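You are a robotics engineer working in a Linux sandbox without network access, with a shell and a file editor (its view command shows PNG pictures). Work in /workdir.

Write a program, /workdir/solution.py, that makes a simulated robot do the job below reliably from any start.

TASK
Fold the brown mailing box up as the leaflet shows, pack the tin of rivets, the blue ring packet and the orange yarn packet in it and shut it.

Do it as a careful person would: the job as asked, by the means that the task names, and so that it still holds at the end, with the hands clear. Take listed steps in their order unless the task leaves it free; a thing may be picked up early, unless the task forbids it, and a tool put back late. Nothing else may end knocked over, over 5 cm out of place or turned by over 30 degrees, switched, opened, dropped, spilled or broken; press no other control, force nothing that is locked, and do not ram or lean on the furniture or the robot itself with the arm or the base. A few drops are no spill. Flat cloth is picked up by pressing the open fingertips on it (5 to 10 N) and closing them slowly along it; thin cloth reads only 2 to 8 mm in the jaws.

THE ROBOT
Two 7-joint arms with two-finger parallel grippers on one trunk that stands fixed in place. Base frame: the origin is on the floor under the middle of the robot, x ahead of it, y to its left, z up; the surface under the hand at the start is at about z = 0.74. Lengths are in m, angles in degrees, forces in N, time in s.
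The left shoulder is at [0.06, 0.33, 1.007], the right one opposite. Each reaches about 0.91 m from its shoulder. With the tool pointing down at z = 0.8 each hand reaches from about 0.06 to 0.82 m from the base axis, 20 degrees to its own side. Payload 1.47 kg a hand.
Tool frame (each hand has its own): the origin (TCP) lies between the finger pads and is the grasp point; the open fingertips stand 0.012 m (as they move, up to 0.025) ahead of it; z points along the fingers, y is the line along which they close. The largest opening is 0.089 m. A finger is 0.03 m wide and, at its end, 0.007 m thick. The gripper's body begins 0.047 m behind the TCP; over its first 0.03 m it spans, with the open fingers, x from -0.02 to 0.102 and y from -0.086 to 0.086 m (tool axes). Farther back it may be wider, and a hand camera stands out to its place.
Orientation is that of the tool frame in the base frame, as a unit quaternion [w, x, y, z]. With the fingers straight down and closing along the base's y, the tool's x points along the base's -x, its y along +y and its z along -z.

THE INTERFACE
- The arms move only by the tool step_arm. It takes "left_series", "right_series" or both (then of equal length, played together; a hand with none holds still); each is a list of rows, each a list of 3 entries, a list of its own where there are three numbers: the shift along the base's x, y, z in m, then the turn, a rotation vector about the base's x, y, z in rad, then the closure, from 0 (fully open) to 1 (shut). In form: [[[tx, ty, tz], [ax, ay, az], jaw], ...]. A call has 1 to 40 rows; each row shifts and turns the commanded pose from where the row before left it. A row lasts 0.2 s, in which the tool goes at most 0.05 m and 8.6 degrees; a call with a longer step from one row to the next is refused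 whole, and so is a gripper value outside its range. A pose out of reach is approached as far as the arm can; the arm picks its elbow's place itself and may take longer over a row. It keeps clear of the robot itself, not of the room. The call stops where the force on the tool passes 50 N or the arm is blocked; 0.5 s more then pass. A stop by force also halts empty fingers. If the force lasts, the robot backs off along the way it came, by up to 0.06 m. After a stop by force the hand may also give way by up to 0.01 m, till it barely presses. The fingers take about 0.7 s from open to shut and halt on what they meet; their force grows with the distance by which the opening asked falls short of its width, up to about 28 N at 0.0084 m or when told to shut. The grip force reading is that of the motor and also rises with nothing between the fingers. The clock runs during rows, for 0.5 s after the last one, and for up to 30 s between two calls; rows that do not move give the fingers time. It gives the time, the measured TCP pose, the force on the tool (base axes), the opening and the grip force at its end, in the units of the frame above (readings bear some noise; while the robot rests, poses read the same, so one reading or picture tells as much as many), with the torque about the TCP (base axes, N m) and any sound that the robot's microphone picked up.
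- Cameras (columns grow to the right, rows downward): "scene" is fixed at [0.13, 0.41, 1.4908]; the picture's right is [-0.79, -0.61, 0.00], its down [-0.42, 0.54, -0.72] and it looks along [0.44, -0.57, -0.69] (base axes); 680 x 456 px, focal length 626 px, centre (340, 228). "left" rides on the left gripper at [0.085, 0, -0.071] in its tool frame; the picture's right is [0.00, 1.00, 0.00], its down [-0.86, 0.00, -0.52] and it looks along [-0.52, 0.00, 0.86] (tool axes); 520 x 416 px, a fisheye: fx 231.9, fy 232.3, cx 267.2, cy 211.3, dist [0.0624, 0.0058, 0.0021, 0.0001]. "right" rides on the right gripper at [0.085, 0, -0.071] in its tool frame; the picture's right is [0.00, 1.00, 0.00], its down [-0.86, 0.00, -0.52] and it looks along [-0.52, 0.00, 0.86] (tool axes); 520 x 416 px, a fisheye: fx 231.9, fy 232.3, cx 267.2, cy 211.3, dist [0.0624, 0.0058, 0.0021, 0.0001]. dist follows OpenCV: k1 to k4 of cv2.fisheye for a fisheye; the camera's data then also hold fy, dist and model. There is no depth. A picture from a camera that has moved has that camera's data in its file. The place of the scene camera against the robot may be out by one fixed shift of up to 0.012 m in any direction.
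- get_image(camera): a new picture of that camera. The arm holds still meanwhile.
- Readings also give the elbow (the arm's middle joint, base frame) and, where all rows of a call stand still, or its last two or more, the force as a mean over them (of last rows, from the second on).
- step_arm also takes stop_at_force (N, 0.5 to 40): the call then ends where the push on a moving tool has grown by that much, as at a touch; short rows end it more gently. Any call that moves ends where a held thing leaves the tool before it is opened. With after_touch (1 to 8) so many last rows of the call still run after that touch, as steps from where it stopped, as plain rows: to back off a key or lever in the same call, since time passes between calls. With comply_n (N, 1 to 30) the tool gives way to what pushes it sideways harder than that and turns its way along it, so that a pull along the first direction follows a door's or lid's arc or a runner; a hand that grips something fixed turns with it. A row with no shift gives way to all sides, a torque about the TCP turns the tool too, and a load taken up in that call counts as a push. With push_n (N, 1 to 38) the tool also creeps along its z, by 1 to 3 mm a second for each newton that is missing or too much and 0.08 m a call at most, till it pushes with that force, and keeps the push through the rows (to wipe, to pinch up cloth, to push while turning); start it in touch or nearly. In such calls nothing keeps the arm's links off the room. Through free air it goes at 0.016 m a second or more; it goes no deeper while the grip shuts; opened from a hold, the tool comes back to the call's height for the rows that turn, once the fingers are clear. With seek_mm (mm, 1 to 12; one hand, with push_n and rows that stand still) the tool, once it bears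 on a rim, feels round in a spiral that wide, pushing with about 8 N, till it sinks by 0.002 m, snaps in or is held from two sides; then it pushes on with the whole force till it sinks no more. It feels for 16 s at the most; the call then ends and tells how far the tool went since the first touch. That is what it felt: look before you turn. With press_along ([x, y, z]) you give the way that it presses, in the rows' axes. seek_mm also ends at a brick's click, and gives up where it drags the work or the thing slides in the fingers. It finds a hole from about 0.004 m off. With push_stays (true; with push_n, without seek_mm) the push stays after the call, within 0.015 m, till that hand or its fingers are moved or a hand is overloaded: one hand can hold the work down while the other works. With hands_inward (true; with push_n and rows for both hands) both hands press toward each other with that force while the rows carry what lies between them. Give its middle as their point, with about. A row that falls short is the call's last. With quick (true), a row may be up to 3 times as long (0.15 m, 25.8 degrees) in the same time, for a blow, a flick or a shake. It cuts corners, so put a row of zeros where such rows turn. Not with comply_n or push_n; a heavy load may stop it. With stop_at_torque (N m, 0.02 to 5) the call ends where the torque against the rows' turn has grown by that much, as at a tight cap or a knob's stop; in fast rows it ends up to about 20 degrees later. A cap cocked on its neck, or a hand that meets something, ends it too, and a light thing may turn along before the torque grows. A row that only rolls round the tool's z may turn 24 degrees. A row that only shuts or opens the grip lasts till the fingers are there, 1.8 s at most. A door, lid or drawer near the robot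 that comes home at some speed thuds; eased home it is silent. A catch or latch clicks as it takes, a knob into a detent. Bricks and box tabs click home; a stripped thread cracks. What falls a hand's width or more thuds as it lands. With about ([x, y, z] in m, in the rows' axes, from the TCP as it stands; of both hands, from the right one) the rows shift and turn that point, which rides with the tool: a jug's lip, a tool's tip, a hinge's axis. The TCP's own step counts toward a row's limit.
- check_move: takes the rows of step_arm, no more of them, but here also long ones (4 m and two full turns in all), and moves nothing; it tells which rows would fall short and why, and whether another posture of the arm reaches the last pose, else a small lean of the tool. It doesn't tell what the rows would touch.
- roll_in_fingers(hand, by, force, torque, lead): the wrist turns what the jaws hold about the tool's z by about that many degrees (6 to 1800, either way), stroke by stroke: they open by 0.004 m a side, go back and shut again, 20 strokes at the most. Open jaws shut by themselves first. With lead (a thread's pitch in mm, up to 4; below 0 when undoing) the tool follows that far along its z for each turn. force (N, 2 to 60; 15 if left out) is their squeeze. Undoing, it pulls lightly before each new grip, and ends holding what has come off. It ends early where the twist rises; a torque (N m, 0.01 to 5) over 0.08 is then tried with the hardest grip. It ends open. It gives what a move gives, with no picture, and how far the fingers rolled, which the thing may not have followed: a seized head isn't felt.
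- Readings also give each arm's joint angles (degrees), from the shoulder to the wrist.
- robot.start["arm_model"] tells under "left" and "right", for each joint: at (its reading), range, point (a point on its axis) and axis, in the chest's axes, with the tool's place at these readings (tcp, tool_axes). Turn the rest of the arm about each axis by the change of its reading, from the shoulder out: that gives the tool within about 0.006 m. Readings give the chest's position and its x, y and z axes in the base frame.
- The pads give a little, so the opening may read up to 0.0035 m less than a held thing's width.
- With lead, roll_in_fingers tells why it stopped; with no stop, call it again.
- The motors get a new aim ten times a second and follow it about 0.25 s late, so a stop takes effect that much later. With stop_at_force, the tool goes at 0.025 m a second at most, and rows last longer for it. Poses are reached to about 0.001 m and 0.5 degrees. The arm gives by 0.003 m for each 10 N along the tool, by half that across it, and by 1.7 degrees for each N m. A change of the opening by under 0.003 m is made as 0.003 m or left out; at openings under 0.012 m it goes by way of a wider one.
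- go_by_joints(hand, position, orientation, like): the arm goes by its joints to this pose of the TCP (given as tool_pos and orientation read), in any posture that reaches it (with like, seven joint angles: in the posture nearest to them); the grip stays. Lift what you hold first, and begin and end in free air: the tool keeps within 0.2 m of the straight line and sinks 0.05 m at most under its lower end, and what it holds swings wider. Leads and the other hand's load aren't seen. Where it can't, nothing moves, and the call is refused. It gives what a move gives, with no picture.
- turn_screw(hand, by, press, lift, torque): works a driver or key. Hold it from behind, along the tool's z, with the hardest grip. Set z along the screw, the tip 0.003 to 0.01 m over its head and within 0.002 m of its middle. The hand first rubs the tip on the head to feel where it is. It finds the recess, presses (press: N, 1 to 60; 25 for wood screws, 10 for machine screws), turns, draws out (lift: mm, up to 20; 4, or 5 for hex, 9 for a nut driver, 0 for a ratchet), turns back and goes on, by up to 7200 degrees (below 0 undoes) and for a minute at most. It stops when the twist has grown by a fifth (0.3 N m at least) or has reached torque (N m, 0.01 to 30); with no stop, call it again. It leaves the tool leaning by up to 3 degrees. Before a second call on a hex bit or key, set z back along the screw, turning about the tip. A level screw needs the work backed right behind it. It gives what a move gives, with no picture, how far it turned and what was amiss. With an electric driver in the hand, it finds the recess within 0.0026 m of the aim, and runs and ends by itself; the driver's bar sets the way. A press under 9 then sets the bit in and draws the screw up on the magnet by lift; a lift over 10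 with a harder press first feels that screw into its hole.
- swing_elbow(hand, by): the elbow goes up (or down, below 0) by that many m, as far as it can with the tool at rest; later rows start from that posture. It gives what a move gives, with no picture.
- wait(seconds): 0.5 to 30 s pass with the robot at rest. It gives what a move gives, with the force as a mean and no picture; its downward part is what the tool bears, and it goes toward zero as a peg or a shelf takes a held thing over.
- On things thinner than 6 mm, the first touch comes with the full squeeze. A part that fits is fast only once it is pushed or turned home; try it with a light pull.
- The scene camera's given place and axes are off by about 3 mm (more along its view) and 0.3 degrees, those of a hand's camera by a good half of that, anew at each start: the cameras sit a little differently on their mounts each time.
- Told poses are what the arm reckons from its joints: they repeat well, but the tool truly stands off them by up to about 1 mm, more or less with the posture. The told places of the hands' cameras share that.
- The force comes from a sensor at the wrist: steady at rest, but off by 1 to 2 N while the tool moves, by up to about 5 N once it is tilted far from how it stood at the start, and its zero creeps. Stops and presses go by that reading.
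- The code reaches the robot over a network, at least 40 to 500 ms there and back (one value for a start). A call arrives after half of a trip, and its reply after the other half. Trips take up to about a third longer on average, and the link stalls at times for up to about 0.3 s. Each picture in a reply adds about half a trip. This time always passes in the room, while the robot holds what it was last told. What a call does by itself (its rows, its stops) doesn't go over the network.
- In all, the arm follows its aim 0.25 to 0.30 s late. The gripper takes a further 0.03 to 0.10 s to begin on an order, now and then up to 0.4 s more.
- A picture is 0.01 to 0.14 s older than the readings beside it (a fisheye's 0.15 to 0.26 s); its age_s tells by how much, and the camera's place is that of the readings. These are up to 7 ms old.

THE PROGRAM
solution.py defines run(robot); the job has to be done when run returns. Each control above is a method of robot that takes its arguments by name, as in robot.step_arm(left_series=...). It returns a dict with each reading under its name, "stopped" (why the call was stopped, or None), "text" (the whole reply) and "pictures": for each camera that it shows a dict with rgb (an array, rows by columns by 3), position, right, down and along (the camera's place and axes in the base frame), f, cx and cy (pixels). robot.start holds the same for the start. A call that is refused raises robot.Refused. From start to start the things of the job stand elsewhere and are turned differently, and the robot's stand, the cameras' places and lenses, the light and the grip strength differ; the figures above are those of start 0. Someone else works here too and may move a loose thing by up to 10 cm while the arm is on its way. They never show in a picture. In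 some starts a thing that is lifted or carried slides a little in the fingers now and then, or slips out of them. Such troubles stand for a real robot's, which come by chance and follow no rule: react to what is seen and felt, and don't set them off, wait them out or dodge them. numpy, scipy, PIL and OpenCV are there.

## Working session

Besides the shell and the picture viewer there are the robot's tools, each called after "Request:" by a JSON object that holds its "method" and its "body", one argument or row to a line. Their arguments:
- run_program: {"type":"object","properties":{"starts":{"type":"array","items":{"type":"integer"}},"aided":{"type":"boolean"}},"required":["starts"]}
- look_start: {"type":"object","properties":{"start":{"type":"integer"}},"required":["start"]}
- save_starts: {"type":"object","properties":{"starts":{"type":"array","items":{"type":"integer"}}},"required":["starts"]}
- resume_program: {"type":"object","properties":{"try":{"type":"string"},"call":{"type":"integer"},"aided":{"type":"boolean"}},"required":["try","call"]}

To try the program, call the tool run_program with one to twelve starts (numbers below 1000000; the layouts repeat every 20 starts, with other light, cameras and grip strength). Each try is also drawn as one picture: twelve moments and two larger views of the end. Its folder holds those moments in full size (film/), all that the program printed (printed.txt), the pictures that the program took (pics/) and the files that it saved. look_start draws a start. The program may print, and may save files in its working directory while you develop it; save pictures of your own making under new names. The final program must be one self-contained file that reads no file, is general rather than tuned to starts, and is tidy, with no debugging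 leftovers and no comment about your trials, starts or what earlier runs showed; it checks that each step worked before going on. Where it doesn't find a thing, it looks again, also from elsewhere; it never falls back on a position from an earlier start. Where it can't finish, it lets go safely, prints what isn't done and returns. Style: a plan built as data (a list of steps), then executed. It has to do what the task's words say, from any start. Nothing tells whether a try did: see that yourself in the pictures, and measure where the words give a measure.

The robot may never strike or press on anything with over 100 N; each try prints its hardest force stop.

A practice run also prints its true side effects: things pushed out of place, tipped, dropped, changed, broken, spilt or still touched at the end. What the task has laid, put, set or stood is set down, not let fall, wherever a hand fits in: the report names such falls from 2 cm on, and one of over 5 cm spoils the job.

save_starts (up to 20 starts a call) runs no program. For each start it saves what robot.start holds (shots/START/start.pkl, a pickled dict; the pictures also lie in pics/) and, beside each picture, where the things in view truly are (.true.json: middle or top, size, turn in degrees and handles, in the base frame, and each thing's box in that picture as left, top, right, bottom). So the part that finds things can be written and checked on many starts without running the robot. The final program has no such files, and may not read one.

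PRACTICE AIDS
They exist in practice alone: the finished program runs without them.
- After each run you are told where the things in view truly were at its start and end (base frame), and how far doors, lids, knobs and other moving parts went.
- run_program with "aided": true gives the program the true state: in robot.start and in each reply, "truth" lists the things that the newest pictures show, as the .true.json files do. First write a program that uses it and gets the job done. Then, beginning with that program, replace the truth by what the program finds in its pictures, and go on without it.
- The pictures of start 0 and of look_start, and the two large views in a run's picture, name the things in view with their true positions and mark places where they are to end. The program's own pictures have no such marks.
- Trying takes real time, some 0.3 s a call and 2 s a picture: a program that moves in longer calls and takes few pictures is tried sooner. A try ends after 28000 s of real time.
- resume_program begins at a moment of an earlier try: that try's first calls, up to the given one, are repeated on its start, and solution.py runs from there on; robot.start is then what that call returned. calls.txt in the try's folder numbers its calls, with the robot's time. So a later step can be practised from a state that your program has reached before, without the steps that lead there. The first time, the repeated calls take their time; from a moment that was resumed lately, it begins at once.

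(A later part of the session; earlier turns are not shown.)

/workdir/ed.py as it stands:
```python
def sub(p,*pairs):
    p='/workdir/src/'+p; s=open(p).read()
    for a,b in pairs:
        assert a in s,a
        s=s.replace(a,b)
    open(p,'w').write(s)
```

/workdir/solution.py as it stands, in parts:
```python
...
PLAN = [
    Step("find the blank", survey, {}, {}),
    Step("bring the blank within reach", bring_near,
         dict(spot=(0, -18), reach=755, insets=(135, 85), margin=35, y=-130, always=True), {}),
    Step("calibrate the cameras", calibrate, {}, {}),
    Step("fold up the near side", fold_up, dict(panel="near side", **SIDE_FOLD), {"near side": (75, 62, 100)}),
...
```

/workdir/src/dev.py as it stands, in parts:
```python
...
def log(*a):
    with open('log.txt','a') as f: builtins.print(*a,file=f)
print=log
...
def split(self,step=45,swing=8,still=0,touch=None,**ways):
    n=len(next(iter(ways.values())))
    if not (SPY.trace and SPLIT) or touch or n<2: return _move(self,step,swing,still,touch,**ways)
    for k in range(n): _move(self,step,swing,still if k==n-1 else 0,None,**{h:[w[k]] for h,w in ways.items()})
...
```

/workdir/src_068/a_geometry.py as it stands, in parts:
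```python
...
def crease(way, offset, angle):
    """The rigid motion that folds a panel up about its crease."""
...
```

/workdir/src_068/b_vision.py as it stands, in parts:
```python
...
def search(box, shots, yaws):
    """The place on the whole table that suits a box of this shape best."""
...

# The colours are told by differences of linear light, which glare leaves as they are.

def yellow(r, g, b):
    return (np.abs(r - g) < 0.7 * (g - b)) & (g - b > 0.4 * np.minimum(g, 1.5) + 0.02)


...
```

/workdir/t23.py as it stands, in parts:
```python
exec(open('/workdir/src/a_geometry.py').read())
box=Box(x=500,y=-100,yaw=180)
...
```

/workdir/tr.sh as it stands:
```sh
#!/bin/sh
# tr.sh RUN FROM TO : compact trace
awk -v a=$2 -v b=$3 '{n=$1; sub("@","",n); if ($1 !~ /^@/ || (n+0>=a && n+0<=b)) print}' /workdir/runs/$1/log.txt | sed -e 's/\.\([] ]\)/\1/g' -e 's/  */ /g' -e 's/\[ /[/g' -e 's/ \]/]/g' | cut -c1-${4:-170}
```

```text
truly, at the start (base frame, m): brown mailing box middle [0.402, -0.054, 0.741], turned 178.0 degrees; tin of rivets middle [0.366, 0.262, 0.754], turned -78.0 degrees; brown mailing box inside top [0.402, -0.056, 0.743], turned 178.0 degrees; blue ring packet middle [0.444, 0.278, 0.754], turned -78.0 degrees; orange yarn packet middle [0.52, 0.294, 0.754], turned -78.0 degrees; small picking board middle [0.444, 0.278, 0.743], turned -78.0 degrees; red club t-shirt middle [0.461, 0.528, 0.77], its own corners (two of the hem, then the upper outer ends) [[0.427, 0.512, 0.747], [0.454, 0.51, 0.741], [0.519, 0.442, 0.741], [0.433, 0.628, 0.741]], the middle of its top edge [0.503, 0.554, 0.741], 21% lying open; brown mailing box left front ear middle [0.504, 0.044, 0.741], turned to -0.0 degrees (shut 90.0, open 0.0); brown mailing box front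 wall middle [0.405, 0.045, 0.741], turned to -0.0 degrees (shut 90.0, open 0.0); brown mailing box left side middle [0.501, -0.058, 0.741], turned to 0.0 degrees (shut 90.0, open 0.0); brown mailing box wall top middle [0.406, 0.071, 0.741], turned to -0.0 degrees (shut 90.0, open 0.0); brown mailing box inner wall middle [0.407, 0.096, 0.741], turned to 0.0 degrees (shut 90.0, open 0.0); box folding leaflet middle [0.702, -0.087, 0.873], turned -94.0 degrees; brown mailing box right front ear middle [0.306, 0.051, 0.741], turned to -0.0 degrees (shut 90.0, open 0.0); brown mailing box left back ear middle [0.497, -0.156, 0.741], turned to 0.0 degrees (shut 90.0, open 0.0); brown mailing box right side middle [0.303, -0.051, 0.741], turned to 0.0 degrees (shut 90.0, open 0.0)
truly, at the end (base frame, m): brown mailing box middle [0.419, -0.15, 0.79], turned -179.0 degrees; tin of rivets middle [0.366, 0.262, 0.754], turned -78.0 degrees; brown mailing box inside top [0.419, -0.152, 0.79], turned -179.0 degrees; blue ring packet middle [0.444, 0.278, 0.754], turned -78.0 degrees; orange yarn packet middle [0.52, 0.294, 0.754], turned -78.0 degrees; brown mailing box front wall middle [0.419, -0.105, 0.856], turned to 89.3 degrees (shut 90.0, open 0.0); brown mailing box wall top middle [0.419, -0.121, 0.871], turned to 90.3 degrees (shut 90.0, open 0.0); brown mailing box right side middle [0.343, -0.165, 0.807], turned to 89.2 degrees (shut 90.0, open 0.0); brown mailing box left side middle [0.496, -0.163, 0.807], turned to 89.2 degrees (shut 90.0, open 0.0); brown mailing box right back ear middle [0.369, -0.222, 0.761], turned to 88.9 degrees (shut 90.0, open 0.0); brown mailing box left back ear middle [0.472, -0.221, 0.761], turned to 88.9 degrees (shut 90.0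, open 0.0); brown mailing box back wall middle [0.42, -0.232, 0.742], turned to 39.2 degrees (shut 90.0, open 0.0); brown mailing box right lid wing middle [0.352, -0.33, 0.758], turned to 97.0 degrees (shut 90.0, open 0.0); brown mailing box left lid wing middle [0.492, -0.328, 0.759], turned to 94.9 degrees (shut 90.0, open 0.0); brown mailing box lid middle [0.421, -0.326, 0.742], turned to -0.1 degrees (shut 90.0, open 0.0); brown mailing box lid flap middle [0.422, -0.404, 0.758], turned to 66.6 degrees (shut 90.0, open 0.0)
truly, parts that move: brown mailing box left front ear turns from 90 (shut) to 0 (open) degrees: -0 at the start, -0 to 138 on the way, 89.6 at the end; brown mailing box front wall turns from 90 (shut) to 0 (open) degrees: -0 at the start, -0.2 to 90.6 on the way, 89.3 at the end; brown mailing box left side turns from 90 (shut) to 0 (open) degrees: 0 at the start, 0 to 126.3 on the way, 89.2 at the end; brown mailing box wall top turns from 90 (shut) to 0 (open) degrees: -0 at the start, -0 to 92.5 on the way, 90.3 at the end; brown mailing box inner wall turns from 90 (shut) to 0 (open) degrees: 0 at the start, 0 to 117.3 on the way, 88.8 at the end; brown mailing box right front ear turns from 90 (shut) to 0 (open) degrees: -0 at the start, -0 to 136.7 on the way, 89.6 at the end; brown mailing box left back ear turns from 90 (shut) to 0 (open) degrees: 0 at the start, 0 to 153 on the way, 88.9 at the end; brown mailing box right side turns from 90 (shut) to 0 (open) degrees: 0 at the start, 0 to 126.9 on the way, 89.2 at the end

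start 204: the program ran to its end; ended at 750 s after 397 calls; force stops 0; side effects: none; picture: runs/073_start204/film.png
truly, at the start (base frame, m): brown mailing box middle [0.665, -0.262, 0.741], turned -173.0 degrees; tin of rivets middle [0.517, 0.032, 0.754], turned -40.0 degrees; brown mailing box inside top [0.665, -0.263, 0.743], turned -173.0 degrees; blue ring packet middle [0.569, 0.093, 0.754], turned -40.0 degrees; orange yarn packet middle [0.619, 0.153, 0.754], turned -40.0 degrees; small picking board middle [0.569, 0.093, 0.743], turned -40.0 degrees; brown mailing box right side middle [0.566, -0.275, 0.741], turned to -0.0 degrees (shut 90.0, open 0.0); brown mailing box right back ear middle [0.579, -0.372, 0.741], turned to 0.0 degrees (shut 90.0, open 0.0); brown mailing box right front ear middle [0.553, -0.174, 0.741], turned to -0.0 degrees (shut 90.0, open 0.0); brown mailing box right lid wing middle [0.602, -0.468, 0.741], turned to 0.0 degrees (shut 90.0, open 0.0); brown mailing box back wall middle [0.677, -0.36, 0.741], turned to -0.0 degrees (shut 90.0, open 0.0); brown mailing box front wall middle [0.652, -0.163, 0.741], turned to -0.0 degrees (shut 90.0, open 0.0); brown mailing box wall top middle [0.648, -0.138, 0.741], turned to -0.0 degrees (shut 90.0, open 0.0); brown mailing box inner wall middle [0.645, -0.112, 0.741], turned to 0.0 degrees (shut 90.0, open 0.0); brown mailing box lid middle [0.69, -0.453, 0.741], turned to 0.0 degrees (shut 90.0, open 0.0); brown mailing box left side middle [0.763, -0.249, 0.741], turned to -0.0 degrees (shut 90.0, open 0.0)
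truly, at the end (base frame, m): brown mailing box middle [0.485, -0.138, 0.789], turned 179.0 degrees; tin of rivets middle [0.517, 0.032, 0.754], turned -40.0 degrees; brown mailing box inside top [0.485, -0.14, 0.789], turned 179.0 degrees; blue ring packet middle [0.569, 0.093, 0.754], turned -40.0 degrees; orange yarn packet middle [0.619, 0.153, 0.754], turned -40.0 degrees; brown mailing box front wall middle [0.485, -0.091, 0.854], turned to 89.3 degrees (shut 90.0, open 0.0); brown mailing box wall top middle [0.485, -0.108, 0.87], turned to 90.7 degrees (shut 90.0, open 0.0); brown mailing box inner wall middle [0.485, -0.097, 0.85], turned to 88.4 degrees (shut 90.0, open 0.0); brown mailing box right side middle [0.408, -0.151, 0.807], turned to 89.2 degrees (shut 90.0, open 0.0); brown mailing box left side middle [0.561, -0.152, 0.807], turned to 89.2 degrees (shut 90.0, open 0.0); brown mailing box right back ear middle [0.433, -0.209, 0.761], turned to 88.6 degrees (shut 90.0, open 0.0); brown mailing box left back ear middle [0.535, -0.211, 0.761], turned to 87.9 degrees (shut 90.0, open 0.0); brown mailing box back wall middle [0.484, -0.221, 0.742], turned to 38.2 degrees (shut 90.0, open 0.0); brown mailing box right lid wing middle [0.412, -0.317, 0.759], turned to 94.2 degrees (shut 90.0, open 0.0); brown mailing box left lid wing middle [0.554, -0.318, 0.759], turned to 94.2 degrees (shut 90.0, open 0.0); brown mailing box lid middle [0.483, -0.315, 0.742], turned to -0.0 degrees (shut 90.0, open 0.0)
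truly, parts that move: brown mailing box right side turns from 90 (shut) to 0 (open) degrees: -0 at the start, -0 to 125 on the way, 89.2 at the end; brown mailing box right back ear turns from 90 (shut) to 0 (open) degrees: 0 at the start, 0 to 152.9 on the way, 88.6 at the end; brown mailing box right front ear turns from 90 (shut) to 0 (open) degrees: -0 at the start, -0 to 136.8 on the way, 89.6 at the end; brown mailing box right lid wing turns from 90 (shut) to 0 (open) degrees: 0 at the start, -0.5 to 158.6 on the way, 94.2 at the end; brown mailing box back wall turns from 90 (shut) to 0 (open) degrees: -0 at the start, -0.9 to 91.1 on the way, 38.2 at the end; brown mailing box front wall turns from 90 (shut) to 0 (open) degrees: -0 at the start, -0.2 to 90.6 on the way, 89.3 at the end; brown mailing box wall top turns from 90 (shut) to 0 (open) degrees: -0 at the start, -0 to 92.9 on the way, 90.7 at the end; brown mailing box inner wall turns from 90 (shut) to 0 (open) degrees: 0 at the start, 0 to 123.8 on the way, 88.4 at the end

start 49: the program ran to its end; ended at 620 s after 324 calls; force stops 0; side effects: none; picture: runs/073_start49/film.png
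truly, at the start (base frame, m): brown mailing box middle [0.402, -0.054, 0.741], turned 178.0 degrees; tin of rivets middle [0.366, 0.262, 0.754], turned -78.0 degrees; brown mailing box inside top [0.402, -0.056, 0.743], turned 178.0 degrees; blue ring packet middle [0.444, 0.278, 0.754], turned -78.0 degrees; orange yarn packet middle [0.52, 0.294, 0.754], turned -78.0 degrees; red club t-shirt middle [0.461, 0.528, 0.77], its own corners (two of the hem, then the upper outer ends) [[0.427, 0.512, 0.747], [0.454, 0.51, 0.741], [0.519, 0.442, 0.741], [0.433, 0.628, 0.741]], the middle of its top edge [0.503, 0.554, 0.741], 21% lying open; brown mailing box left side middle [0.501, -0.058, 0.741], turned to 0.0 degrees (shut 90.0, open 0.0); brown mailing box left front ear middle [0.504, 0.044, 0.741], turned to -0.0 degrees (shut 90.0, open 0.0); small picking board middle [0.444, 0.278, 0.743], turned -78.0 degrees; brown mailing box front wall middle [0.405, 0.045, 0.741], turned to -0.0 degrees (shut 90.0, open 0.0); brown mailing box wall top middle [0.406, 0.071, 0.741], turned to -0.0 degrees (shut 90.0, open 0.0); box folding leaflet middle [0.702, -0.087, 0.873], turned -94.0 degrees; brown mailing box inner wall middle [0.407, 0.096, 0.741], turned to 0.0 degrees (shut 90.0, open 0.0); brown mailing box left back ear middle [0.497, -0.156, 0.741], turned to 0.0 degrees (shut 90.0, open 0.0); brown mailing box back wall middle [0.398, -0.154, 0.741], turned to -0.0 degrees (shut 90.0, open 0.0); brown mailing box right side middle [0.303, -0.051, 0.741], turned to 0.0 degrees (shut 90.0, open 0.0)
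truly, at the end (base frame, m): brown mailing box middle [0.421, -0.154, 0.789], turned -179.0 degrees; tin of rivets middle [0.366, 0.262, 0.754], turned -78.0 degrees; brown mailing box inside top [0.421, -0.156, 0.789], turned -179.0 degrees; blue ring packet middle [0.444, 0.278, 0.754], turned -78.0 degrees; orange yarn packet middle [0.52, 0.294, 0.754], turned -78.0 degrees; brown mailing box front wall middle [0.42, -0.108, 0.855], turned to 89.3 degrees (shut 90.0, open 0.0); brown mailing box wall top middle [0.42, -0.124, 0.87], turned to 89.8 degrees (shut 90.0, open 0.0); brown mailing box right side middle [0.344, -0.169, 0.807], turned to 89.1 degrees (shut 90.0, open 0.0); brown mailing box left side middle [0.498, -0.166, 0.807], turned to 89.1 degrees (shut 90.0, open 0.0); brown mailing box right back ear middle [0.371, -0.226, 0.761], turned to 90.1 degrees (shut 90.0, open 0.0); brown mailing box left back ear middle [0.474, -0.225, 0.761], turned to 87.8 degrees (shut 90.0, open 0.0); brown mailing box back wall middle [0.423, -0.236, 0.742], turned to 38.6 degrees (shut 90.0, open 0.0); brown mailing box right lid wing middle [0.355, -0.335, 0.759], turned to 95.8 degrees (shut 90.0, open 0.0); brown mailing box left lid wing middle [0.495, -0.331, 0.759], turned to 95.0 degrees (shut 90.0, open 0.0); brown mailing box lid middle [0.425, -0.33, 0.742], turned to -0.1 degrees (shut 90.0, open 0.0); brown mailing box lid flap middle [0.427, -0.409, 0.758], turned to 65.3 degrees (shut 90.0, open 0.0)
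truly, parts that move: brown mailing box left side turns from 90 (shut) to 0 (open) degrees: 0 at the start, 0 to 127.3 on the way, 89.1 at the end; brown mailing box left front ear turns from 90 (shut) to 0 (open) degrees: -0 at the start, -0 to 136.2 on the way, 89.6 at the end; brown mailing box front wall turns from 90 (shut) to 0 (open) degrees: -0 at the start, -0.2 to 90.5 on the way, 89.3 at the end; brown mailing box wall top turns from 90 (shut) to 0 (open) degrees: -0 at the start, -0 to 92.1 on the way, 89.8 at the end; brown mailing box inner wall turns from 90 (shut) to 0 (open) degrees: 0 at the start, 0 to 119.1 on the way, 89.2 at the end; brown mailing box left back ear turns from 90 (shut) to 0 (open) degrees: 0 at the start, 0 to 151.6 on the way, 87.8 at the end; brown mailing box back wall turns from 90 (shut) to 0 (open) degrees: -0 at the start, -0.8 to 91.1 on the way, 38.6 at the end; brown mailing box right side turns from 90 (shut) to 0 (open) degrees: 0 at the start, 0 to 126.2 on the way, 89.1 at the end

start 44: the program ran to its end; ended at 744 s after 376 calls; force stops 0; side effects: none; picture: runs/073_start44/film.png
truly, at the start (base frame, m): brown mailing box middle [0.665, -0.262, 0.741], turned -173.0 degrees; tin of rivets middle [0.517, 0.032, 0.754], turned -40.0 degrees; brown mailing box inside top [0.665, -0.263, 0.743], turned -173.0 degrees; blue ring packet middle [0.569, 0.093, 0.754], turned -40.0 degrees; orange yarn packet middle [0.619, 0.153, 0.754], turned -40.0 degrees; brown mailing box right side middle [0.566, -0.275, 0.741], turned to -0.0 degrees (shut 90.0, open 0.0); small picking board middle [0.569, 0.093, 0.743], turned -40.0 degrees; brown mailing box right front ear middle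 [0.553, -0.174, 0.741], turned to -0.0 degrees (shut 90.0, open 0.0); brown mailing box right back ear middle [0.579, -0.372, 0.741], turned to 0.0 degrees (shut 90.0, open 0.0); brown mailing box front wall middle [0.652, -0.163, 0.741], turned to -0.0 degrees (shut 90.0, open 0.0); brown mailing box back wall middle [0.677, -0.36, 0.741], turned to -0.0 degrees (shut 90.0, open 0.0); brown mailing box wall top middle [0.648, -0.138, 0.741], turned to -0.0 degrees (shut 90.0, open 0.0); brown mailing box inner wall middle [0.645, -0.112, 0.741], turned to 0.0 degrees (shut 90.0, open 0.0); brown mailing box right lid wing middle [0.602, -0.468, 0.741], turned to 0.0 degrees (shut 90.0, open 0.0); brown mailing box left side middle [0.763, -0.249, 0.741], turned to -0.0 degrees (shut 90.0, open 0.0); brown mailing box lid middle [0.69, -0.453, 0.741], turned to 0.0 degrees (shut 90.0, open 0.0)
truly, at the end (base frame, m): brown mailing box middle [0.486, -0.138, 0.789], turned 180.0 degrees; tin of rivets middle [0.517, 0.032, 0.754], turned -40.0 degrees; brown mailing box inside top [0.486, -0.141, 0.789], turned 180.0 degrees; blue ring packet middle [0.569, 0.093, 0.754], turned -40.0 degrees; orange yarn packet middle [0.619, 0.153, 0.754], turned -40.0 degrees; brown mailing box front wall middle [0.486, -0.092, 0.855], turned to 89.3 degrees (shut 90.0, open 0.0); brown mailing box wall top middle [0.486, -0.109, 0.87], turned to 89.2 degrees (shut 90.0, open 0.0); brown mailing box right side middle [0.409, -0.152, 0.807], turned to 89.1 degrees (shut 90.0, open 0.0); brown mailing box left side middle [0.562, -0.153, 0.807], turned to 89.1 degrees (shut 90.0, open 0.0); brown mailing box right back ear middle [0.434, -0.21, 0.761], turned to 89.3 degrees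 (shut 90.0, open 0.0); brown mailing box left back ear middle [0.537, -0.211, 0.761], turned to 88.1 degrees (shut 90.0, open 0.0); brown mailing box back wall middle [0.485, -0.221, 0.741], turned to 38.4 degrees (shut 90.0, open 0.0); brown mailing box right lid wing middle [0.414, -0.317, 0.759], turned to 94.1 degrees (shut 90.0, open 0.0); brown mailing box left lid wing middle [0.555, -0.318, 0.759], turned to 94.5 degrees (shut 90.0, open 0.0); brown mailing box lid middle [0.484, -0.315, 0.742], turned to -0.0 degrees (shut 90.0, open 0.0); small picking board middle [0.569, 0.093, 0.743], turned -40.0 degrees
truly, parts that move: brown mailing box right side turns from 90 (shut) to 0 (open) degrees: -0 at the start, -0 to 127.8 on the way, 89.1 at the end; brown mailing box right front ear turns from 90 (shut) to 0 (open) degrees: -0 at the start, -0 to 136.1 on the way, 89.6 at the end; brown mailing box right back ear turns from 90 (shut) to 0 (open) degrees: 0 at the start, 0 to 153.8 on the way, 89.3 at the end; brown mailing box front wall turns from 90 (shut) to 0 (open) degrees: -0 at the start, -0.2 to 90.5 on the way, 89.3 at the end; brown mailing box back wall turns from 90 (shut) to 0 (open) degrees: -0 at the start, -0.7 to 91.1 on the way, 38.4 at the end; brown mailing box wall top turns from 90 (shut) to 0 (open) degrees: -0 at the start, -0 to 91.4 on the way, 89.2 at the end; brown mailing box inner wall turns from 90 (shut) to 0 (open) degrees: 0 at the start, 0 to 119.2 on the way, 89.9 at the end; brown mailing box right lid wing turns from 90 (shut) to 0 (open) degrees: 0 at the start, -0.2 to 158.4 on the way, 94.1 at the end

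start 440: the program ran to its end; ended at 842 s after 368 calls; force stops 0; side effects: none; picture: runs/073_start440/film.png
truly, at the start (base frame, m): brown mailing box middle [0.569, -0.113, 0.741], turned 158.0 degrees; tin of rivets middle [0.588, 0.152, 0.754], turned -38.0 degrees; brown mailing box inside top [0.568, -0.114, 0.743], turned 158.0 degrees; blue ring packet middle [0.638, 0.215, 0.754], turned -38.0 degrees; orange yarn packet middle [0.686, 0.276, 0.754], turned -38.0 degrees; small picking board middle [0.638, 0.215, 0.743], turned -38.0 degrees; brown mailing box right back ear middle [0.441, -0.167, 0.741], turned to 0.0 degrees (shut 90.0, open 0.0); brown mailing box back wall middle [0.532, -0.205, 0.741], turned to -0.0 degrees (shut 90.0, open 0.0); brown mailing box right side middle [0.477, -0.076, 0.741], turned to 0.0 degrees (shut 90.0, open 0.0); brown mailing box right lid wing middle [0.413, -0.262, 0.741], turned to 0.0 degrees (shut 90.0, open 0.0); brown mailing box lid middle [0.497, -0.292, 0.741], turned to 0.0 degrees (shut 90.0, open 0.0); brown mailing box left back ear middle [0.624, -0.241, 0.741], turned to 0.0 degrees (shut 90.0, open 0.0); red club t-shirt middle [0.661, 0.478, 0.77], its own corners (two of the hem, then the upper outer ends) [[0.627, 0.463, 0.747], [0.654, 0.46, 0.741], [0.719, 0.392, 0.741], [0.633, 0.578, 0.741]], the middle of its top edge [0.703, 0.504, 0.741], 21% lying open; brown mailing box right front ear middle [0.515, 0.019, 0.741], turned to -0.0 degrees (shut 90.0, open 0.0); brown mailing box left lid wing middle [0.579, -0.328, 0.741], turned to 0.0 degrees (shut 90.0, open 0.0); brown mailing box left side middle [0.661, -0.149, 0.741], turned to -0.0 degrees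 (shut 90.0, open 0.0)
truly, at the end (base frame, m): brown mailing box middle [0.486, -0.108, 0.789], turned 179.0 degrees; tin of rivets middle [0.588, 0.152, 0.754], turned -38.0 degrees; brown mailing box inside top [0.486, -0.11, 0.789], turned 179.0 degrees; blue ring packet middle [0.638, 0.215, 0.754], turned -38.0 degrees; orange yarn packet middle [0.686, 0.276, 0.754], turned -38.0 degrees; brown mailing box front wall middle [0.487, -0.062, 0.854], turned to 89.3 degrees (shut 90.0, open 0.0); brown mailing box wall top middle [0.487, -0.078, 0.87], turned to 89.6 degrees (shut 90.0, open 0.0); brown mailing box right side middle [0.409, -0.121, 0.807], turned to 89.1 degrees (shut 90.0, open 0.0); brown mailing box left side middle [0.563, -0.123, 0.807], turned to 89.1 degrees (shut 90.0, open 0.0); brown mailing box right back ear middle [0.434, -0.179, 0.761], turned to 89.3 degrees (shut 90.0, open 0.0); brown mailing box left back ear middle [0.537, -0.18, 0.761], turned to 89.1 degrees (shut 90.0, open 0.0); brown mailing box back wall middle [0.485, -0.191, 0.741], turned to 38.3 degrees (shut 90.0, open 0.0); brown mailing box right lid wing middle [0.413, -0.287, 0.759], turned to 94.5 degrees (shut 90.0, open 0.0); brown mailing box left lid wing middle [0.555, -0.288, 0.759], turned to 93.8 degrees (shut 90.0, open 0.0); brown mailing box lid middle [0.484, -0.285, 0.742], turned to -0.0 degrees (shut 90.0, open 0.0); brown mailing box lid flap middle [0.483, -0.363, 0.758], turned to 67.1 degrees (shut 90.0, open 0.0)
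truly, parts that move: brown mailing box right back ear turns from 90 (shut) to 0 (open) degrees: 0 at the start, 0 to 154 on the way, 89.3 at the end; brown mailing box back wall turns from 90 (shut) to 0 (open) degrees: -0 at the start, -0.9 to 91 on the way, 38.3 at the end; brown mailing box right side turns from 90 (shut) to 0 (open) degrees: 0 at the start, 0 to 125.5 on the way, 89.1 at the end; brown mailing box right lid wing turns from 90 (shut) to 0 (open) degrees: 0 at the start, -0.2 to 158.7 on the way, 94.5 at the end; brown mailing box lid turns from 90 (shut) to 0 (open) degrees: 0 at the start, -0.2 to 0.2 on the way, -0 at the end; brown mailing box left back ear turns from 90 (shut) to 0 (open) degrees: 0 at the start, 0 to 153.2 on the way, 89.1 at the end; brown mailing box right front ear turns from 90 (shut) to 0 (open) degrees: -0 at the start, -0 to 137 on the way, 89.6 at the end; brown mailing box left lid wing turns from 90 (shut) to 0 (open) degrees: 0 at the start, 0 to 157.7 on the way, 93.8 at the end
```

```bash
cd /workdir; grep -E "Could|GAVE|Trace" runs/073_*/log.txt; echo; ./tr.sh 073_start100 0 999 150 | awk '/^3 /{f=1} /^4 /{f=0} f' | head -50
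```

```text
runs/073_start100/log.txt:Could not fold up the far side: the panel's edge slipped off the finger
runs/073_start204/log.txt:Could not fold up the near wing: the panel's edge slipped off the finger

3 up the near side @57 t167 [549 -133 179] ag[1.0] cl20 F27/15 j4 83/111 j5 30/45 j6 30/10 j7 113/154 | err[-1.1 -0.3] 0.7 ns=72
 @88 err[-1.1 -0.3] 0.7 ns=72.1
 @89 err[-1.1 -0.3] 0.7 ns=72.1
 @90 l[1.1 -18.5 59.3] g0 F[-0.3 0.2 0.2] err[-1.1 -0.3] 0.7 ns=72.1
 @91 l[0.1 -18.3 8.8] g0 F[-0.2 -0.1 1] err[-2.1 -0.3] 0.5 ns=72.1
 @92 l[0.1 -18.1 8.6] g0 F[1.4 -1.5 4.6] err[-2.1 -0.3] 0.7 ns=72.1
 @93 l[-0.1 -17.8 8.4] g0 F[3.5 -2.9 11.3] err[-2.1 -0.3] 0.7 ns=72.1
 @94 l[-0.3 -17.8 8.4] g0 F[3.6 -2.1 15.7] err[-2.1 -0.3] 0.7 ns=72.1
 @95 l[-0.2 -17.8 8.4] g0 F[3.9 -2.3 19.4] err[-2.1 -0.3] 0.7 ns=72.1
 @96 l[-0.2 -17.8 8.4] g0 F[1.8 -0.7 20.6] err[-2.1 -0.3] 0.7 ns=72.1
 @97 l[-0.2 -17.8 8.4] g0 F[1.8 -0.7 20.9] r[-98.5 11.8 64.6] g62 F[-0.4 0.8 -0.1] err[-2.1 -0.3] 0.7 ns=72.1
 @98 l[-0.2 -17.8 8.4] g0 F[1.8 -0.7 20.7] r[-98 11.7 12.1] g62 F[-0.4 0.2 -0.7] err[-2.1 -0.3] 0.7 ns=72.1
 @99 l[-0.2 -17.8 8.4] g0 F[1.9 -0.6 20.7] r[-97.9 11.6 3.9] g62 F[0.2 0.5 0.6] err[-2.1 -0.3] 0.7 ns=72.1
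 @100 l[-0.2 -17.8 8.4] g0 F[1.8 -0.5 20.6] r[-87.1 11.4 5] g63 F[-1.7 0.6 3.2] err[-2.1 0.7] 0.7 ns=72.1
 @101 l[-0.4 -17.8 8.3] g0 F[6.4 -3.1 23.9] r[-86.8 11.3 5] g63 F[-1.5 0.8 3.5] err[-2.1 0.7] 0.7 ns=72.1
 @102 l[-0.4 -17.8 8.3] g0 F[9.8 -3.5 26.1] r[-75 11.8 5.3] g62 F[-1 0.2 2] err[-2.1 0.7] 0.7 ns=72.1
Could not fold up the far side: the panel's edge slipped off the finger
 @103 err[-1.1 -2.3] 0.7 ns=72.1
 @104 err[-1.1 -2.3] 0.7 ns=72.1
 @105 err[-1.1 -2.3] 0.7 ns=72.1
 @106 err[-1.1 -2.3] 0.7 ns=72.1
 @109 err[-0.8 -0.7] 0.6 ns=72.1
 @110 err[-0.8 -0.7] 0.6 ns=72.1
 @111 l[0.7 -18.2 59.5] g0 F[0.2 0.3 -0.2] err[-0.8 -0.7] 0.6 ns=72.1
 @112 l[0.9 -17.5 8.6] g0 F[-0.4 0.1 0.5] err[-1.8 0.3] 0.6 ns=72.1
 @113 l[0.8 -17.5 8.4] g0 F[1.6 -0.5 4.6] err[-1.8 0.3] 0.6 ns=72.1
 @114 l[-0.4 -16.7 8.5] g0 F[2.3 -2 11.1] err[-2.8 0.3] 0.6 ns=72.1
 @115 l[-0.5 -16.7 8.4] g0 F[3.6 -3 16.4] err[-2.8 0.3] 0.6 ns=72.1
 @116 l[-0.4 -16.7 8.5] g0 F[4.3 -2.5 19.7] err[-2.8 0.3] 0.6 ns=72.1
 @117 l[-0.4 -16.7 8.5] g0 F[2.1 -0.7 21.2] err[-2.8 0.3] 0.6 ns=72.1
 @118 l[-0.4 -16.7 8.5] g0 F[2 -0.6 21] r[-98.6 12.1 64.8] g62 F[0.1 0.6 0.2] err[-2.8 0.3] 0.6 ns=72.1
 @119 l[-0.4 -16.7 8.5] g0 F[2 -0.8 21.1] r[-97.9 12.5 12.1] g62 F[0.6 0.3 0.3] err[-2.8 0.3] 0.6 ns=72.1
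 @120 l[-0.4 -16.7 8.5] g0 F[2 -0.8 21.1] r[-97.9 12.1 2.8] g62 F[-0.4 0.1 0] err[-2.8 0.3] 0.6 ns=72.1
 @121 l[0.4 -16.6 8.3] g0 F[2.8 -1.1 21.6] r[-90.2 13.1 5.4] g64 F[-10.4 -0.4 -0.4] err[-1.8 1.3] -0.1 ns=72.1 fs=4.1
 @122 l[0.3 -16.6 8.3] g0 F[7.2 -3.8 24.6] r[-90.1 13.2 5.4] g64 F[-10 -0 -0.2] err[-1.8 1.3] -0.2 ns=72.1 fs=4.2
 @123 l[0.4 -16.5 8.3] g0 F[8.1 -2.3 24.6] r[-89.4 13.3 7.1] g65 F[-13.4 -0.5 0] err[-1.8 1.3] -0.2 ns=72.1 fs=6.3
 @124 l[0.5 -16.5 8.3] g0 F[10.9 -2.3 26.6] r[-88.7 13.4 10.1] g65 F[-15.1 -0.1 -0.7] err[-1.8 1.3] -0.2 ns=72.1 fs=10.3
 @125 l[0.4 -16.4 8.3] g0 F[11 -2.4 27] r[-87.4 13.3 15.3] g65 F[-14.6 -0.1 -0.4] err[-1.8 1.3] -0.2 ns=72.1 fs=17.1
 @126 l[0.6 -16.4 8.3] g0 F[8.7 0.7 23.9] r[-84.3 13.5 22.1] g65 F[-13.2 0.5 1.3] err[-1.8 1.3] -0.2 ns=72.1 fs=26.7
 @127 l[0.6 -16.4 8.3] g0 F[11.1 -0.1 26.4] r[-79.5 13.4 29.8] g65 F[-12.7 0.3 3.8] err[-1.8 1.3] -0.2 ns=72.1 fs=38.1
 @128 l[0.6 -16.5 8.3] g0 F[11 -0.3 26.2] r[-74.2 13.4 35.3] g65 F[-11.9 0.6 6.3] err[-1.8 1.3] -0.2 ns=72.1 fs=48.3
 @129 l[0.6 -16.6 8.4] g0 F[3.2 3.8 20.5] r[-98.5 12.3 23.7] g62 F[-0.4 0.2 -0.1] err[-1.8 1.3] -0.2 ns=72.1 fs=20.8
 @130 l[0.5 -16.6 8.4] g0 F[3.4 3.7 20.3] r[-85.3 35.1 17.1] g63 F[-6.3 -0.7 0.8] err[-1.8 1.3] -0.2 ns=72.0 fs=25.5
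 @131 l[0.5 -16.7 8.4] g0 F[3.4 3.6 20.7] r[-26.2 35 37.2] g63 F[-3 0.2 2.6] err[-1.8 1.3] -0.2 ns=72.0 fs=124.1
 @132 l[0.4 -16.9 8.4] g0 F[3.2 3.4 20.7] r[-25.6 34.9 36.5] g63 F[-2.5 0.2 2.6] err[-1.8 0.3] -0.2 ns=72.0 fs=125.8
 @133 l[0.4 -17 8.4] g0 F[3.3 3.1 20.6] r[-72.5 35.1 34.2] g62 F[-1.2 0.6 0] err[-1.8 0.3] -0.2 ns=72.0 fs=73.8
 @134 l[0.4 -17 8.4] g0 F[3.6 3.1 21.4] r[-98.9 35.3 118.7] g62 F[-0.5 1 -0.2] err[-1.8 0.3] -0.2 ns=72.0 fs=73.8
 @135 err[-0.8 -1.7] -0.2 ns=72.0 fs=73.8
 @136 err[-0.8 -1.7] -0.2 ns=72.0 fs=73.8
```

```bash
cd /workdir; cat > t24.py <<'E'
import re,glob,sys
for f in sorted(glob.glob('runs/%s_*/log.txt'%sys.argv[1])):
    L=open(f).read().split('\n'); out=[]; step=-1
    R=[]
    for l in L:
        m=re.match(r'(\d+) ',l)
        if m: step=int(m[1])
        m=re.search(r' r\[([^\]]*)\] g(\d+) F\[([^\]]*)\]',l)
        if l.startswith('Could'): R.append((step+1,None,None,None))
        elif m and l.strip().startswith('@'): R.append((step+1,[float(x) for x in m[1].split()],int(m[2]),[float(x) for x in m[3].split()]))
    for i in range(2,len(R)-4):
        s,p,g,F=R[i]
        if p and R[i-1][1] and R[i-2][1] and s in(3,4,12,13,14) and 10<R[i-1][1][2]<14 and R[i-2][1][2]>55 and p[2]<8:
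            q=R[i+1]; slip=any(r[1] is None for r in R[i:i+8])
            out.append('%d:z%.1f F%.0f>%.0f/%.0f%s'%(s,p[2],F[2],max(abs(q[3][0]),abs(q[3][1])),q[3][2],' SLIP' if slip else ''))
    print(f[9:17],' | '.join(out))
E
python t24.py 073; ./tr.sh 073_start204 0 999 150 | awk '/^11 /{f=1} /^12 /{f=0} f' | sed -n 9,24p | cut -c1-125
```

```text
start100 3:z3.7 F2>5/4 | 4:z3.9 F1>2/3 SLIP | 4:z2.8 F0>10/-0 | 12:z2.9 F0>3/0 | 13:z3.5 F-0>10/-1 | 14:z3.3 F1>10/1
start109 3:z4.0 F8>9/10 | 4:z4.6 F3>8/-1 | 12:z5.0 F6>8/7 | 13:z4.4 F3>7/-0 | 14:z4.6 F4>9/0
start114 3:z4.3 F11>8/9 | 4:z4.5 F2>9/-0 | 12:z5.1 F6>7/6 | 13:z4.9 F2>6/0 | 14:z4.6 F4>8/3
start117 3:z4.7 F4>7/6 | 4:z5.0 F3>9/-0 | 12:z3.6 F0>4/1 | 13:z4.6 F2>9/-0 | 14:z4.8 F3>10/2
start118 3:z4.7 F8>8/9 | 4:z4.7 F2>9/-0 | 12:z4.9 F3>6/6 | 13:z4.6 F3>8/-0 | 14:z5.0 F2>10/3
start204 3:z4.0 F3>6/5 | 4:z3.8 F0>8/-0 | 12:z3.3 F0>4/-0 | 13:z3.8 F3>9/-0 | 14:z3.9 F1>9/1
start420 3:z5.5 F7>6/5 | 4:z5.5 F2>10/-0 | 12:z3.5 F0>4/0 | 13:z5.4 F3>7/1 | 14:z5.4 F3>9/2
start44/ 3:z4.7 F3>7/6 | 4:z4.4 F2>9/-0 | 12:z3.3 F0>4/0 | 13:z4.4 F3>8/-0 | 14:z4.5 F4>10/0
start440 3:z4.5 F3>6/6 | 4:z4.2 F2>7/-0 | 12:z3.2 F-0>5/1 | 13:z4.4 F3>7/-0 | 14:z4.5 F4>9/1
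start49/ 3:z4.1 F10>8/8 | 4:z4.9 F2>8/0 | 12:z4.9 F5>6/7 | 13:z5.0 F3>8/-0 | 14:z4.8 F4>9/3
 @299 l[-7.9 167 7] g0 F[2.3 -2.1 17] err[-1.1 0] 0.2 ns=89.4 fs=89.4 nfe=89.6 ffe=89.6 nbe=88.7 fbe=88.1 fw=89.3 wt=91.0 iw=
 @300 l[-7.9 167 7] g0 F[1.8 -2.2 19.4] err[-1.1 0] 0.2 ns=89.4 fs=89.4 nfe=89.6 ffe=89.6 nbe=88.7 fbe=88.1 fw=89.3 wt=91.0 i
 @301 l[-7.9 167 7] g0 F[1.8 -2.4 19.6] r[86 204.5 64.4] g62 F[-0.5 -0.3 -0.7] err[-1.1 0] 0.2 ns=89.4 fs=89.4 nfe=89.6 ffe=8
 @302 l[-8 167 7] g0 F[1.8 -2.3 19.4] r[85.7 204.3 11.7] g62 F[-0.3 -0.1 -0.1] err[-1.1 0] 0.2 ns=89.4 fs=89.3 nfe=89.6 ffe=8
 @303 l[-8 167 7] g0 F[1.8 -2.2 19.4] r[85.8 205.1 3.3] g62 F[-0 0.2 0] err[-1.1 0] 0.2 ns=89.3 fs=89.3 nfe=89.6 ffe=89.6 nbe
 @304 l[-8 167 7] g0 F[1.6 -2.1 19.1] r[75.6 204.4 1.2] g63 F[3.5 -0.6 -0.2] err[-1.1 0] 0.2 ns=89.3 fs=89.3 nfe=89.6 ffe=89.
 @305 l[-8 167 7.1] g0 F[-3.5 0.8 19.1] r[75.6 204.4 1.2] g63 F[3.5 -0.7 -0.3] err[-1.1 0] 0.2 ns=89.3 fs=89.3 nfe=89.6 ffe=8
 @306 l[-7.9 167 7.1] g0 F[-5.1 0.3 20.5] r[74.1 204.4 0.1] g65 F[12.8 0.9 3] err[-1.1 0] 0.2 ns=89.3 fs=89.3 nfe=89.6 ffe=89
 @307 l[-8.3 166.9 7.1] g0 F[-8 0.3 21.5] r[73.4 204.8 3.8] g65 F[13.7 -0 -1.8] err[-0.9 0] 0.9 ns=89.3 fs=89.3 nfe=89.6 ffe=
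 @308 l[-8.4 166.9 7.1] g0 F[-9.1 0.7 22.3] r[71.9 204.8 11.7] g65 F[15 2.2 -1] err[-0.9 0] 0.9 ns=89.3 fs=89.3 nfe=89.6 ffe=
 @309 l[-8.4 167 7.1] g0 F[-10.2 0.7 22.9] r[66.9 204.9 21.9] g65 F[13.2 -1.8 3.1] err[-0.9 0] 0.9 ns=89.3 fs=89.3 nfe=89.6 f
 @310 l[-8.4 166.9 7] g0 F[-10.6 0.1 23.9] r[58.5 205.2 27.9] g64 F[8.7 -0 4.1] err[-0.9 0] 0.9 ns=89.3 fs=89.3 nfe=89.6 ffe=
 @311 l[-8.5 166.9 7] g0 F[-9.4 -1.1 25.7] r[49.5 205 29.9] g63 F[4.9 -0.1 2.4] err[-0.9 0] 0.9 ns=89.3 fs=89.3 nfe=89.6 ffe=
Could not fold up the near wing: the panel's edge slipped off the finger
 @312 l[6.7 161.1 189.8] g0 F[-1.8 -2.7 -2.1] err[1.2 -0.1] 1.3 ns=89.3 fs=89.3 nfe=89.6 ffe=89.6 nbe=88.7 fbe=88.0 fw=89.4 w
 @313 l[6.7 161.1 189.7] g0 F[-2 -2.5 -1.9] err[1.2 -0.1] 1.3 ns=89.3 fs=89.3 nfe=89.6 ffe=89.6 nbe=88.7 fbe=88.0 fw=89.4 wt=
```

```bash
cd /workdir; python - <<'E'
from ed import sub
sub('a_geometry.py',('import re\nfrom collections','''"""Fold up the mailing box, pack the tin and the two packets in it, and shut it.

The hand cameras' pictures are matched with a model of the box, which gives its place and the angle of each crease.
One hand holds the card down while the other bends each crease past its angle, since card springs back.
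PLAN, at the end, lists the steps; each is checked, and done again if it did not work.
"""
import re
from collections'''))
s=open('src/b_vision.py').read().replace('\n\n\n\n# The colours','\n\n\n# The colours'); open('src/b_vision.py','w').write(s)
E
./build.sh; awk 'length>130' solution.py | wc -l; grep -nE "SPY|pickle|open\(|truth|log\(" solution.py | head; python -m pyflakes solution.py 2>&1 | head; wc -l solution.py; cp solution.py sol_074.py; rm -rf src_074; cp -r src src_074
```

```text
0
231:        warmth = np.log(seen[:, 0] / seen[:, 2])
249:        self.warmth = np.log(self.rgb[..., 0] / self.rgb[..., 2])
362:        light = np.where(chart.seen & (np.abs(chart.warmth) < 0.3), np.log(chart.rgb.mean(2)), np.nan)
python3.13: No module named pyflakes
1214 solution.py
```

Request:
{"method": "run_program", "body": {
  "starts": [500,501,502,503,504,505,506,507,508,510]
}}

```text
start 500: the program ran to its end; ended at 985 s after 481 calls; force stops 0; side effects: none; picture: runs/074_start500/film.png
truly, at the start (base frame, m): brown mailing box middle [0.569, -0.113, 0.741], turned 158.0 degrees; tin of rivets middle [0.588, 0.152, 0.754], turned -38.0 degrees; brown mailing box inside top [0.568, -0.114, 0.743], turned 158.0 degrees; blue ring packet middle [0.638, 0.215, 0.754], turned -38.0 degrees; orange yarn packet middle [0.686, 0.276, 0.754], turned -38.0 degrees; brown mailing box right back ear middle [0.441, -0.167, 0.741], turned to 0.0 degrees (shut 90.0, open 0.0); brown mailing box right side middle [0.477, -0.076, 0.741], turned to 0.0 degrees (shut 90.0, open 0.0); brown mailing box right lid wing middle [0.413, -0.262, 0.741], turned to 0.0 degrees (shut 90.0, open 0.0); brown mailing box back wall middle [0.532, -0.205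, 0.741], turned to -0.0 degrees (shut 90.0, open 0.0); brown mailing box right front ear middle [0.515, 0.019, 0.741], turned to -0.0 degrees (shut 90.0, open 0.0); brown mailing box lid middle [0.497, -0.292, 0.741], turned to 0.0 degrees (shut 90.0, open 0.0); small picking board middle [0.638, 0.215, 0.743], turned -38.0 degrees; brown mailing box left back ear middle [0.624, -0.241, 0.741], turned to 0.0 degrees (shut 90.0, open 0.0); brown mailing box inner wall middle [0.625, 0.027, 0.741], turned to 0.0 degrees (shut 90.0, open 0.0); brown mailing box lid flap middle [0.464, -0.375, 0.741], turned to 0.0 degrees (shut 90.0, open 0.0); brown mailing box front wall middle [0.606, -0.02, 0.741], turned to -0.0 degrees (shut 90.0, open 0.0)
truly, at the end (base frame, m): brown mailing box middle [0.487, -0.091, 0.741], turned 180.0 degrees; brown mailing box inside top [0.487, -0.093, 0.743], turned 180.0 degrees; brown mailing box wall top middle [0.487, -0.018, 0.787], turned to 88.1 degrees (shut 90.0, open 0.0); brown mailing box back wall middle [0.487, -0.168, 0.764], turned to 89.1 degrees (shut 90.0, open 0.0); brown mailing box lid flap middle [0.487, -0.025, 0.768], turned to 88.9 degrees (shut 90.0, open 0.0); brown mailing box front wall middle [0.487, -0.015, 0.764], turned to 89.3 degrees (shut 90.0, open 0.0); brown mailing box lid middle [0.487, -0.097, 0.786], turned to 91.0 degrees (shut 90.0, open 0.0); brown mailing box inner wall middle [0.487, -0.022, 0.765], turned to 91.0 degrees (shut 90.0, open 0.0); brown mailing box left back ear middle [0.538, -0.165, 0.764], turned to 89.5 degrees (shut 90.0, open 0.0); brown mailing box left front ear middle [0.536, -0.018, 0.764], turned to 89.6 degrees (shut 90.0, open 0.0); brown mailing box left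 lid wing middle [0.558, -0.094, 0.769], turned to 94.1 degrees (shut 90.0, open 0.0); brown mailing box right side middle [0.41, -0.091, 0.764], turned to 89.1 degrees (shut 90.0, open 0.0); brown mailing box left side middle [0.564, -0.092, 0.764], turned to 89.1 degrees (shut 90.0, open 0.0); small picking board middle [0.638, 0.215, 0.743], turned -38.0 degrees; box folding leaflet middle [0.868, -0.178, 0.873], turned -89.0 degrees
truly, parts that move: brown mailing box right back ear turns from 90 (shut) to 0 (open) degrees: 0 at the start, 0 to 153.3 on the way, 90 at the end; brown mailing box right side turns from 90 (shut) to 0 (open) degrees: 0 at the start, 0 to 123.5 on the way, 89.1 at the end; brown mailing box right lid wing turns from 90 (shut) to 0 (open) degrees: 0 at the start, -0.1 to 155.9 on the way, 92.6 at the end; brown mailing box back wall turns from 90 (shut) to 0 (open) degrees: -0 at the start, -0.7 to 91 on the way, 89.1 at the end; brown mailing box right front ear turns from 90 (shut) to 0 (open) degrees: -0 at the start, -0 to 137.5 on the way, 89.6 at the end; brown mailing box lid turns from 90 (shut) to 0 (open) degrees: 0 at the start, -0.4 to 91 on the way, 91 at the end; brown mailing box left back ear turns from 90 (shut) to 0 (open) degrees: 0 at the start, 0 to 150.7 on the way, 89.5 at the end; brown mailing box inner wall turns from 90 (shut) to 0 (open) degrees: 0 at the start, 0 to 118.2 on the way, 91 at the end
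Could not fold up the near wing: the panel's edge slipped off the finger
Could not pack the orange yarn packet: the orange yarn packet is not between the fingers
The box is folded, packed and shut.

start 501: the program ran to its end; ended at 813 s after 417 calls; force stops 0; side effects: none; picture: runs/074_start501/film.png
truly, at the start (base frame, m): brown mailing box middle [0.467, -0.189, 0.741], turned -151.0 degrees; tin of rivets middle [0.511, 0.229, 0.754], turned 139.0 degrees; brown mailing box inside top [0.468, -0.191, 0.743], turned -151.0 degrees; blue ring packet middle [0.459, 0.168, 0.754], turned 139.0 degrees; orange yarn packet middle [0.408, 0.109, 0.754], turned 139.0 degrees; small picking board middle [0.459, 0.168, 0.743], turned 139.0 degrees; brown mailing box right side middle [0.38, -0.237, 0.741], turned to 0.0 degrees (shut 90.0, open 0.0); brown mailing box right front ear middle [0.331, -0.148, 0.741], turned to -0.0 degrees (shut 90.0, open 0.0); brown mailing box front wall middle [0.419, -0.102, 0.741], turned to -0.0 degrees (shut 90.0, open 0.0); brown mailing box right back ear middle [0.428, -0.323, 0.741], turned to 0.0 degrees (shut 90.0, open 0.0); brown mailing box back wall middle [0.515, -0.276, 0.741], turned to -0.0 degrees (shut 90.0, open 0.0); brown mailing box wall top middle [0.406, -0.08, 0.741], turned to -0.0 degrees (shut 90.0, open 0.0); brown mailing box inner wall middle [0.394, -0.057, 0.741], turned to 0.0 degrees (shut 90.0, open 0.0); brown mailing box left side middle [0.554, -0.141, 0.741], turned to 0.0 degrees (shut 90.0, open 0.0); brown mailing box left front ear middle [0.504, -0.052, 0.741], turned to -0.0 degrees (shut 90.0, open 0.0); red club t-shirt middle [0.511, 0.428, 0.77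], its own corners (two of the hem, then the upper outer ends) [[0.477, 0.412, 0.747], [0.504, 0.41, 0.741], [0.569, 0.342, 0.741], [0.483, 0.528, 0.741]], the middle of its top edge [0.553, 0.454, 0.741], 21% lying open
truly, at the end (base frame, m): brown mailing box middle [0.416, -0.147, 0.741], turned -176.0 degrees; brown mailing box inside top [0.416, -0.149, 0.743], turned -176.0 degrees; brown mailing box wall top middle [0.411, -0.074, 0.787], turned to 88.7 degrees (shut 90.0, open 0.0); brown mailing box back wall middle [0.421, -0.224, 0.764], turned to 87.3 degrees (shut 90.0, open 0.0); brown mailing box front wall middle [0.41, -0.07, 0.764], turned to 89.3 degrees (shut 90.0, open 0.0); brown mailing box lid middle [0.416, -0.154, 0.785], turned to 93.7 degrees (shut 90.0, open 0.0); brown mailing box inner wall middle [0.411, -0.077, 0.764], turned to 90.4 degrees (shut 90.0, open 0.0); brown mailing box lid flap middle [0.411, -0.082, 0.766], turned to 85.9 degrees (shut 90.0, open 0.0); brown mailing box left back ear middle [0.472, -0.217, 0.764], turned to 89.4 degrees (shut 90.0, open 0.0); brown mailing box left front ear middle [0.459, -0.07, 0.764], turned to 89.6 degrees (shut 90.0, open 0.0); brown mailing box right lid wing middle [0.346, -0.156, 0.768], turned to 97.3 degrees (shut 90.0, open 0.0); brown mailing box left lid wing middle [0.486, -0.146, 0.768], turned to 95.2 degrees (shut 90.0, open 0.0); brown mailing box right side middle [0.339, -0.152, 0.764], turned to 89.3 degrees (shut 90.0, open 0.0); brown mailing box left side middle [0.492, -0.142, 0.764], turned to 89.3 degrees (shut 90.0, open 0.0); small picking board middle [0.459, 0.168, 0.743], turned 139.0 degrees; box folding leaflet middle [0.78, -0.104, 0.873], turned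 -76.0 degrees
truly, parts that move: brown mailing box right side turns from 90 (shut) to 0 (open) degrees: 0 at the start, 0 to 129.7 on the way, 89.3 at the end; brown mailing box right front ear turns from 90 (shut) to 0 (open) degrees: -0 at the start, -0 to 136.9 on the way, 89.6 at the end; brown mailing box front wall turns from 90 (shut) to 0 (open) degrees: -0 at the start, -0.2 to 90.5 on the way, 89.3 at the end; brown mailing box right back ear turns from 90 (shut) to 0 (open) degrees: 0 at the start, 0 to 152.8 on the way, 89.4 at the end; brown mailing box back wall turns from 90 (shut) to 0 (open) degrees: -0 at the start, -0.8 to 91.2 on the way, 87.3 at the end; brown mailing box wall top turns from 90 (shut) to 0 (open) degrees: -0 at the start, -0 to 91.2 on the way, 88.7 at the end; brown mailing box inner wall turns from 90 (shut) to 0 (open) degrees: 0 at the start, 0 to 119 on the way, 90.4 at the end; brown mailing box left side turns from 90 (shut) to 0 (open) degrees: 0 at the start, 0 to 126.3 on the way, 89.3 at the end
The box is folded, packed and shut.

start 502: the program ran to its end; ended at 806 s after 427 calls; force stops 0; side effects: none; picture: runs/074_start502/film.png
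truly, at the start (base frame, m): brown mailing box middle [0.471, -0.219, 0.741], turned 163.0 degrees; tin of rivets middle [0.347, 0.158, 0.754], turned -112.0 degrees; brown mailing box inside top [0.47, -0.221, 0.743], turned 163.0 degrees; blue ring packet middle [0.421, 0.128, 0.754], turned -112.0 degrees; orange yarn packet middle [0.493, 0.099, 0.754], turned -112.0 degrees; small picking board middle [0.421, 0.128, 0.743], turned -112.0 degrees; brown mailing box right side middle [0.376, -0.191, 0.741], turned to 0.0 degrees (shut 90.0, open 0.0); brown mailing box right back ear middle [0.348, -0.286, 0.741], turned to 0.0 degrees (shut 90.0, open 0.0); brown mailing box back wall middle [0.443, -0.315, 0.741], turned to -0.0 degrees (shut 90.0, open 0.0); brown mailing box right front ear middle [0.405, -0.094, 0.741], turned to -0.0 degrees (shut 90.0, open 0.0); brown mailing box front wall middle [0.499, -0.124, 0.741], turned to -0.0 degrees (shut 90.0, open 0.0); brown mailing box wall top middle [0.506, -0.099, 0.741], turned to -0.0 degrees (shut 90.0, open 0.0); red club t-shirt middle [0.511, 0.378, 0.77], its own corners (two of the hem, then the upper outer ends) [[0.477, 0.362, 0.747], [0.504, 0.36, 0.741], [0.569, 0.292, 0.741], [0.483, 0.478, 0.741]], the middle of its top edge [0.554, 0.404, 0.741], 21% lying open; brown mailing box inner wall middle [0.514, -0.075, 0.741], turned to 0.0 degrees (shut 90.0, open 0.0); brown mailing box left side middle [0.566, -0.248, 0.741], turned to 0.0 degrees (shut 90.0, open 0.0); brown mailing box left back ear middle [0.538, -0.342, 0.741], turned to 0.0 degrees (shut 90.0, open 0.0)
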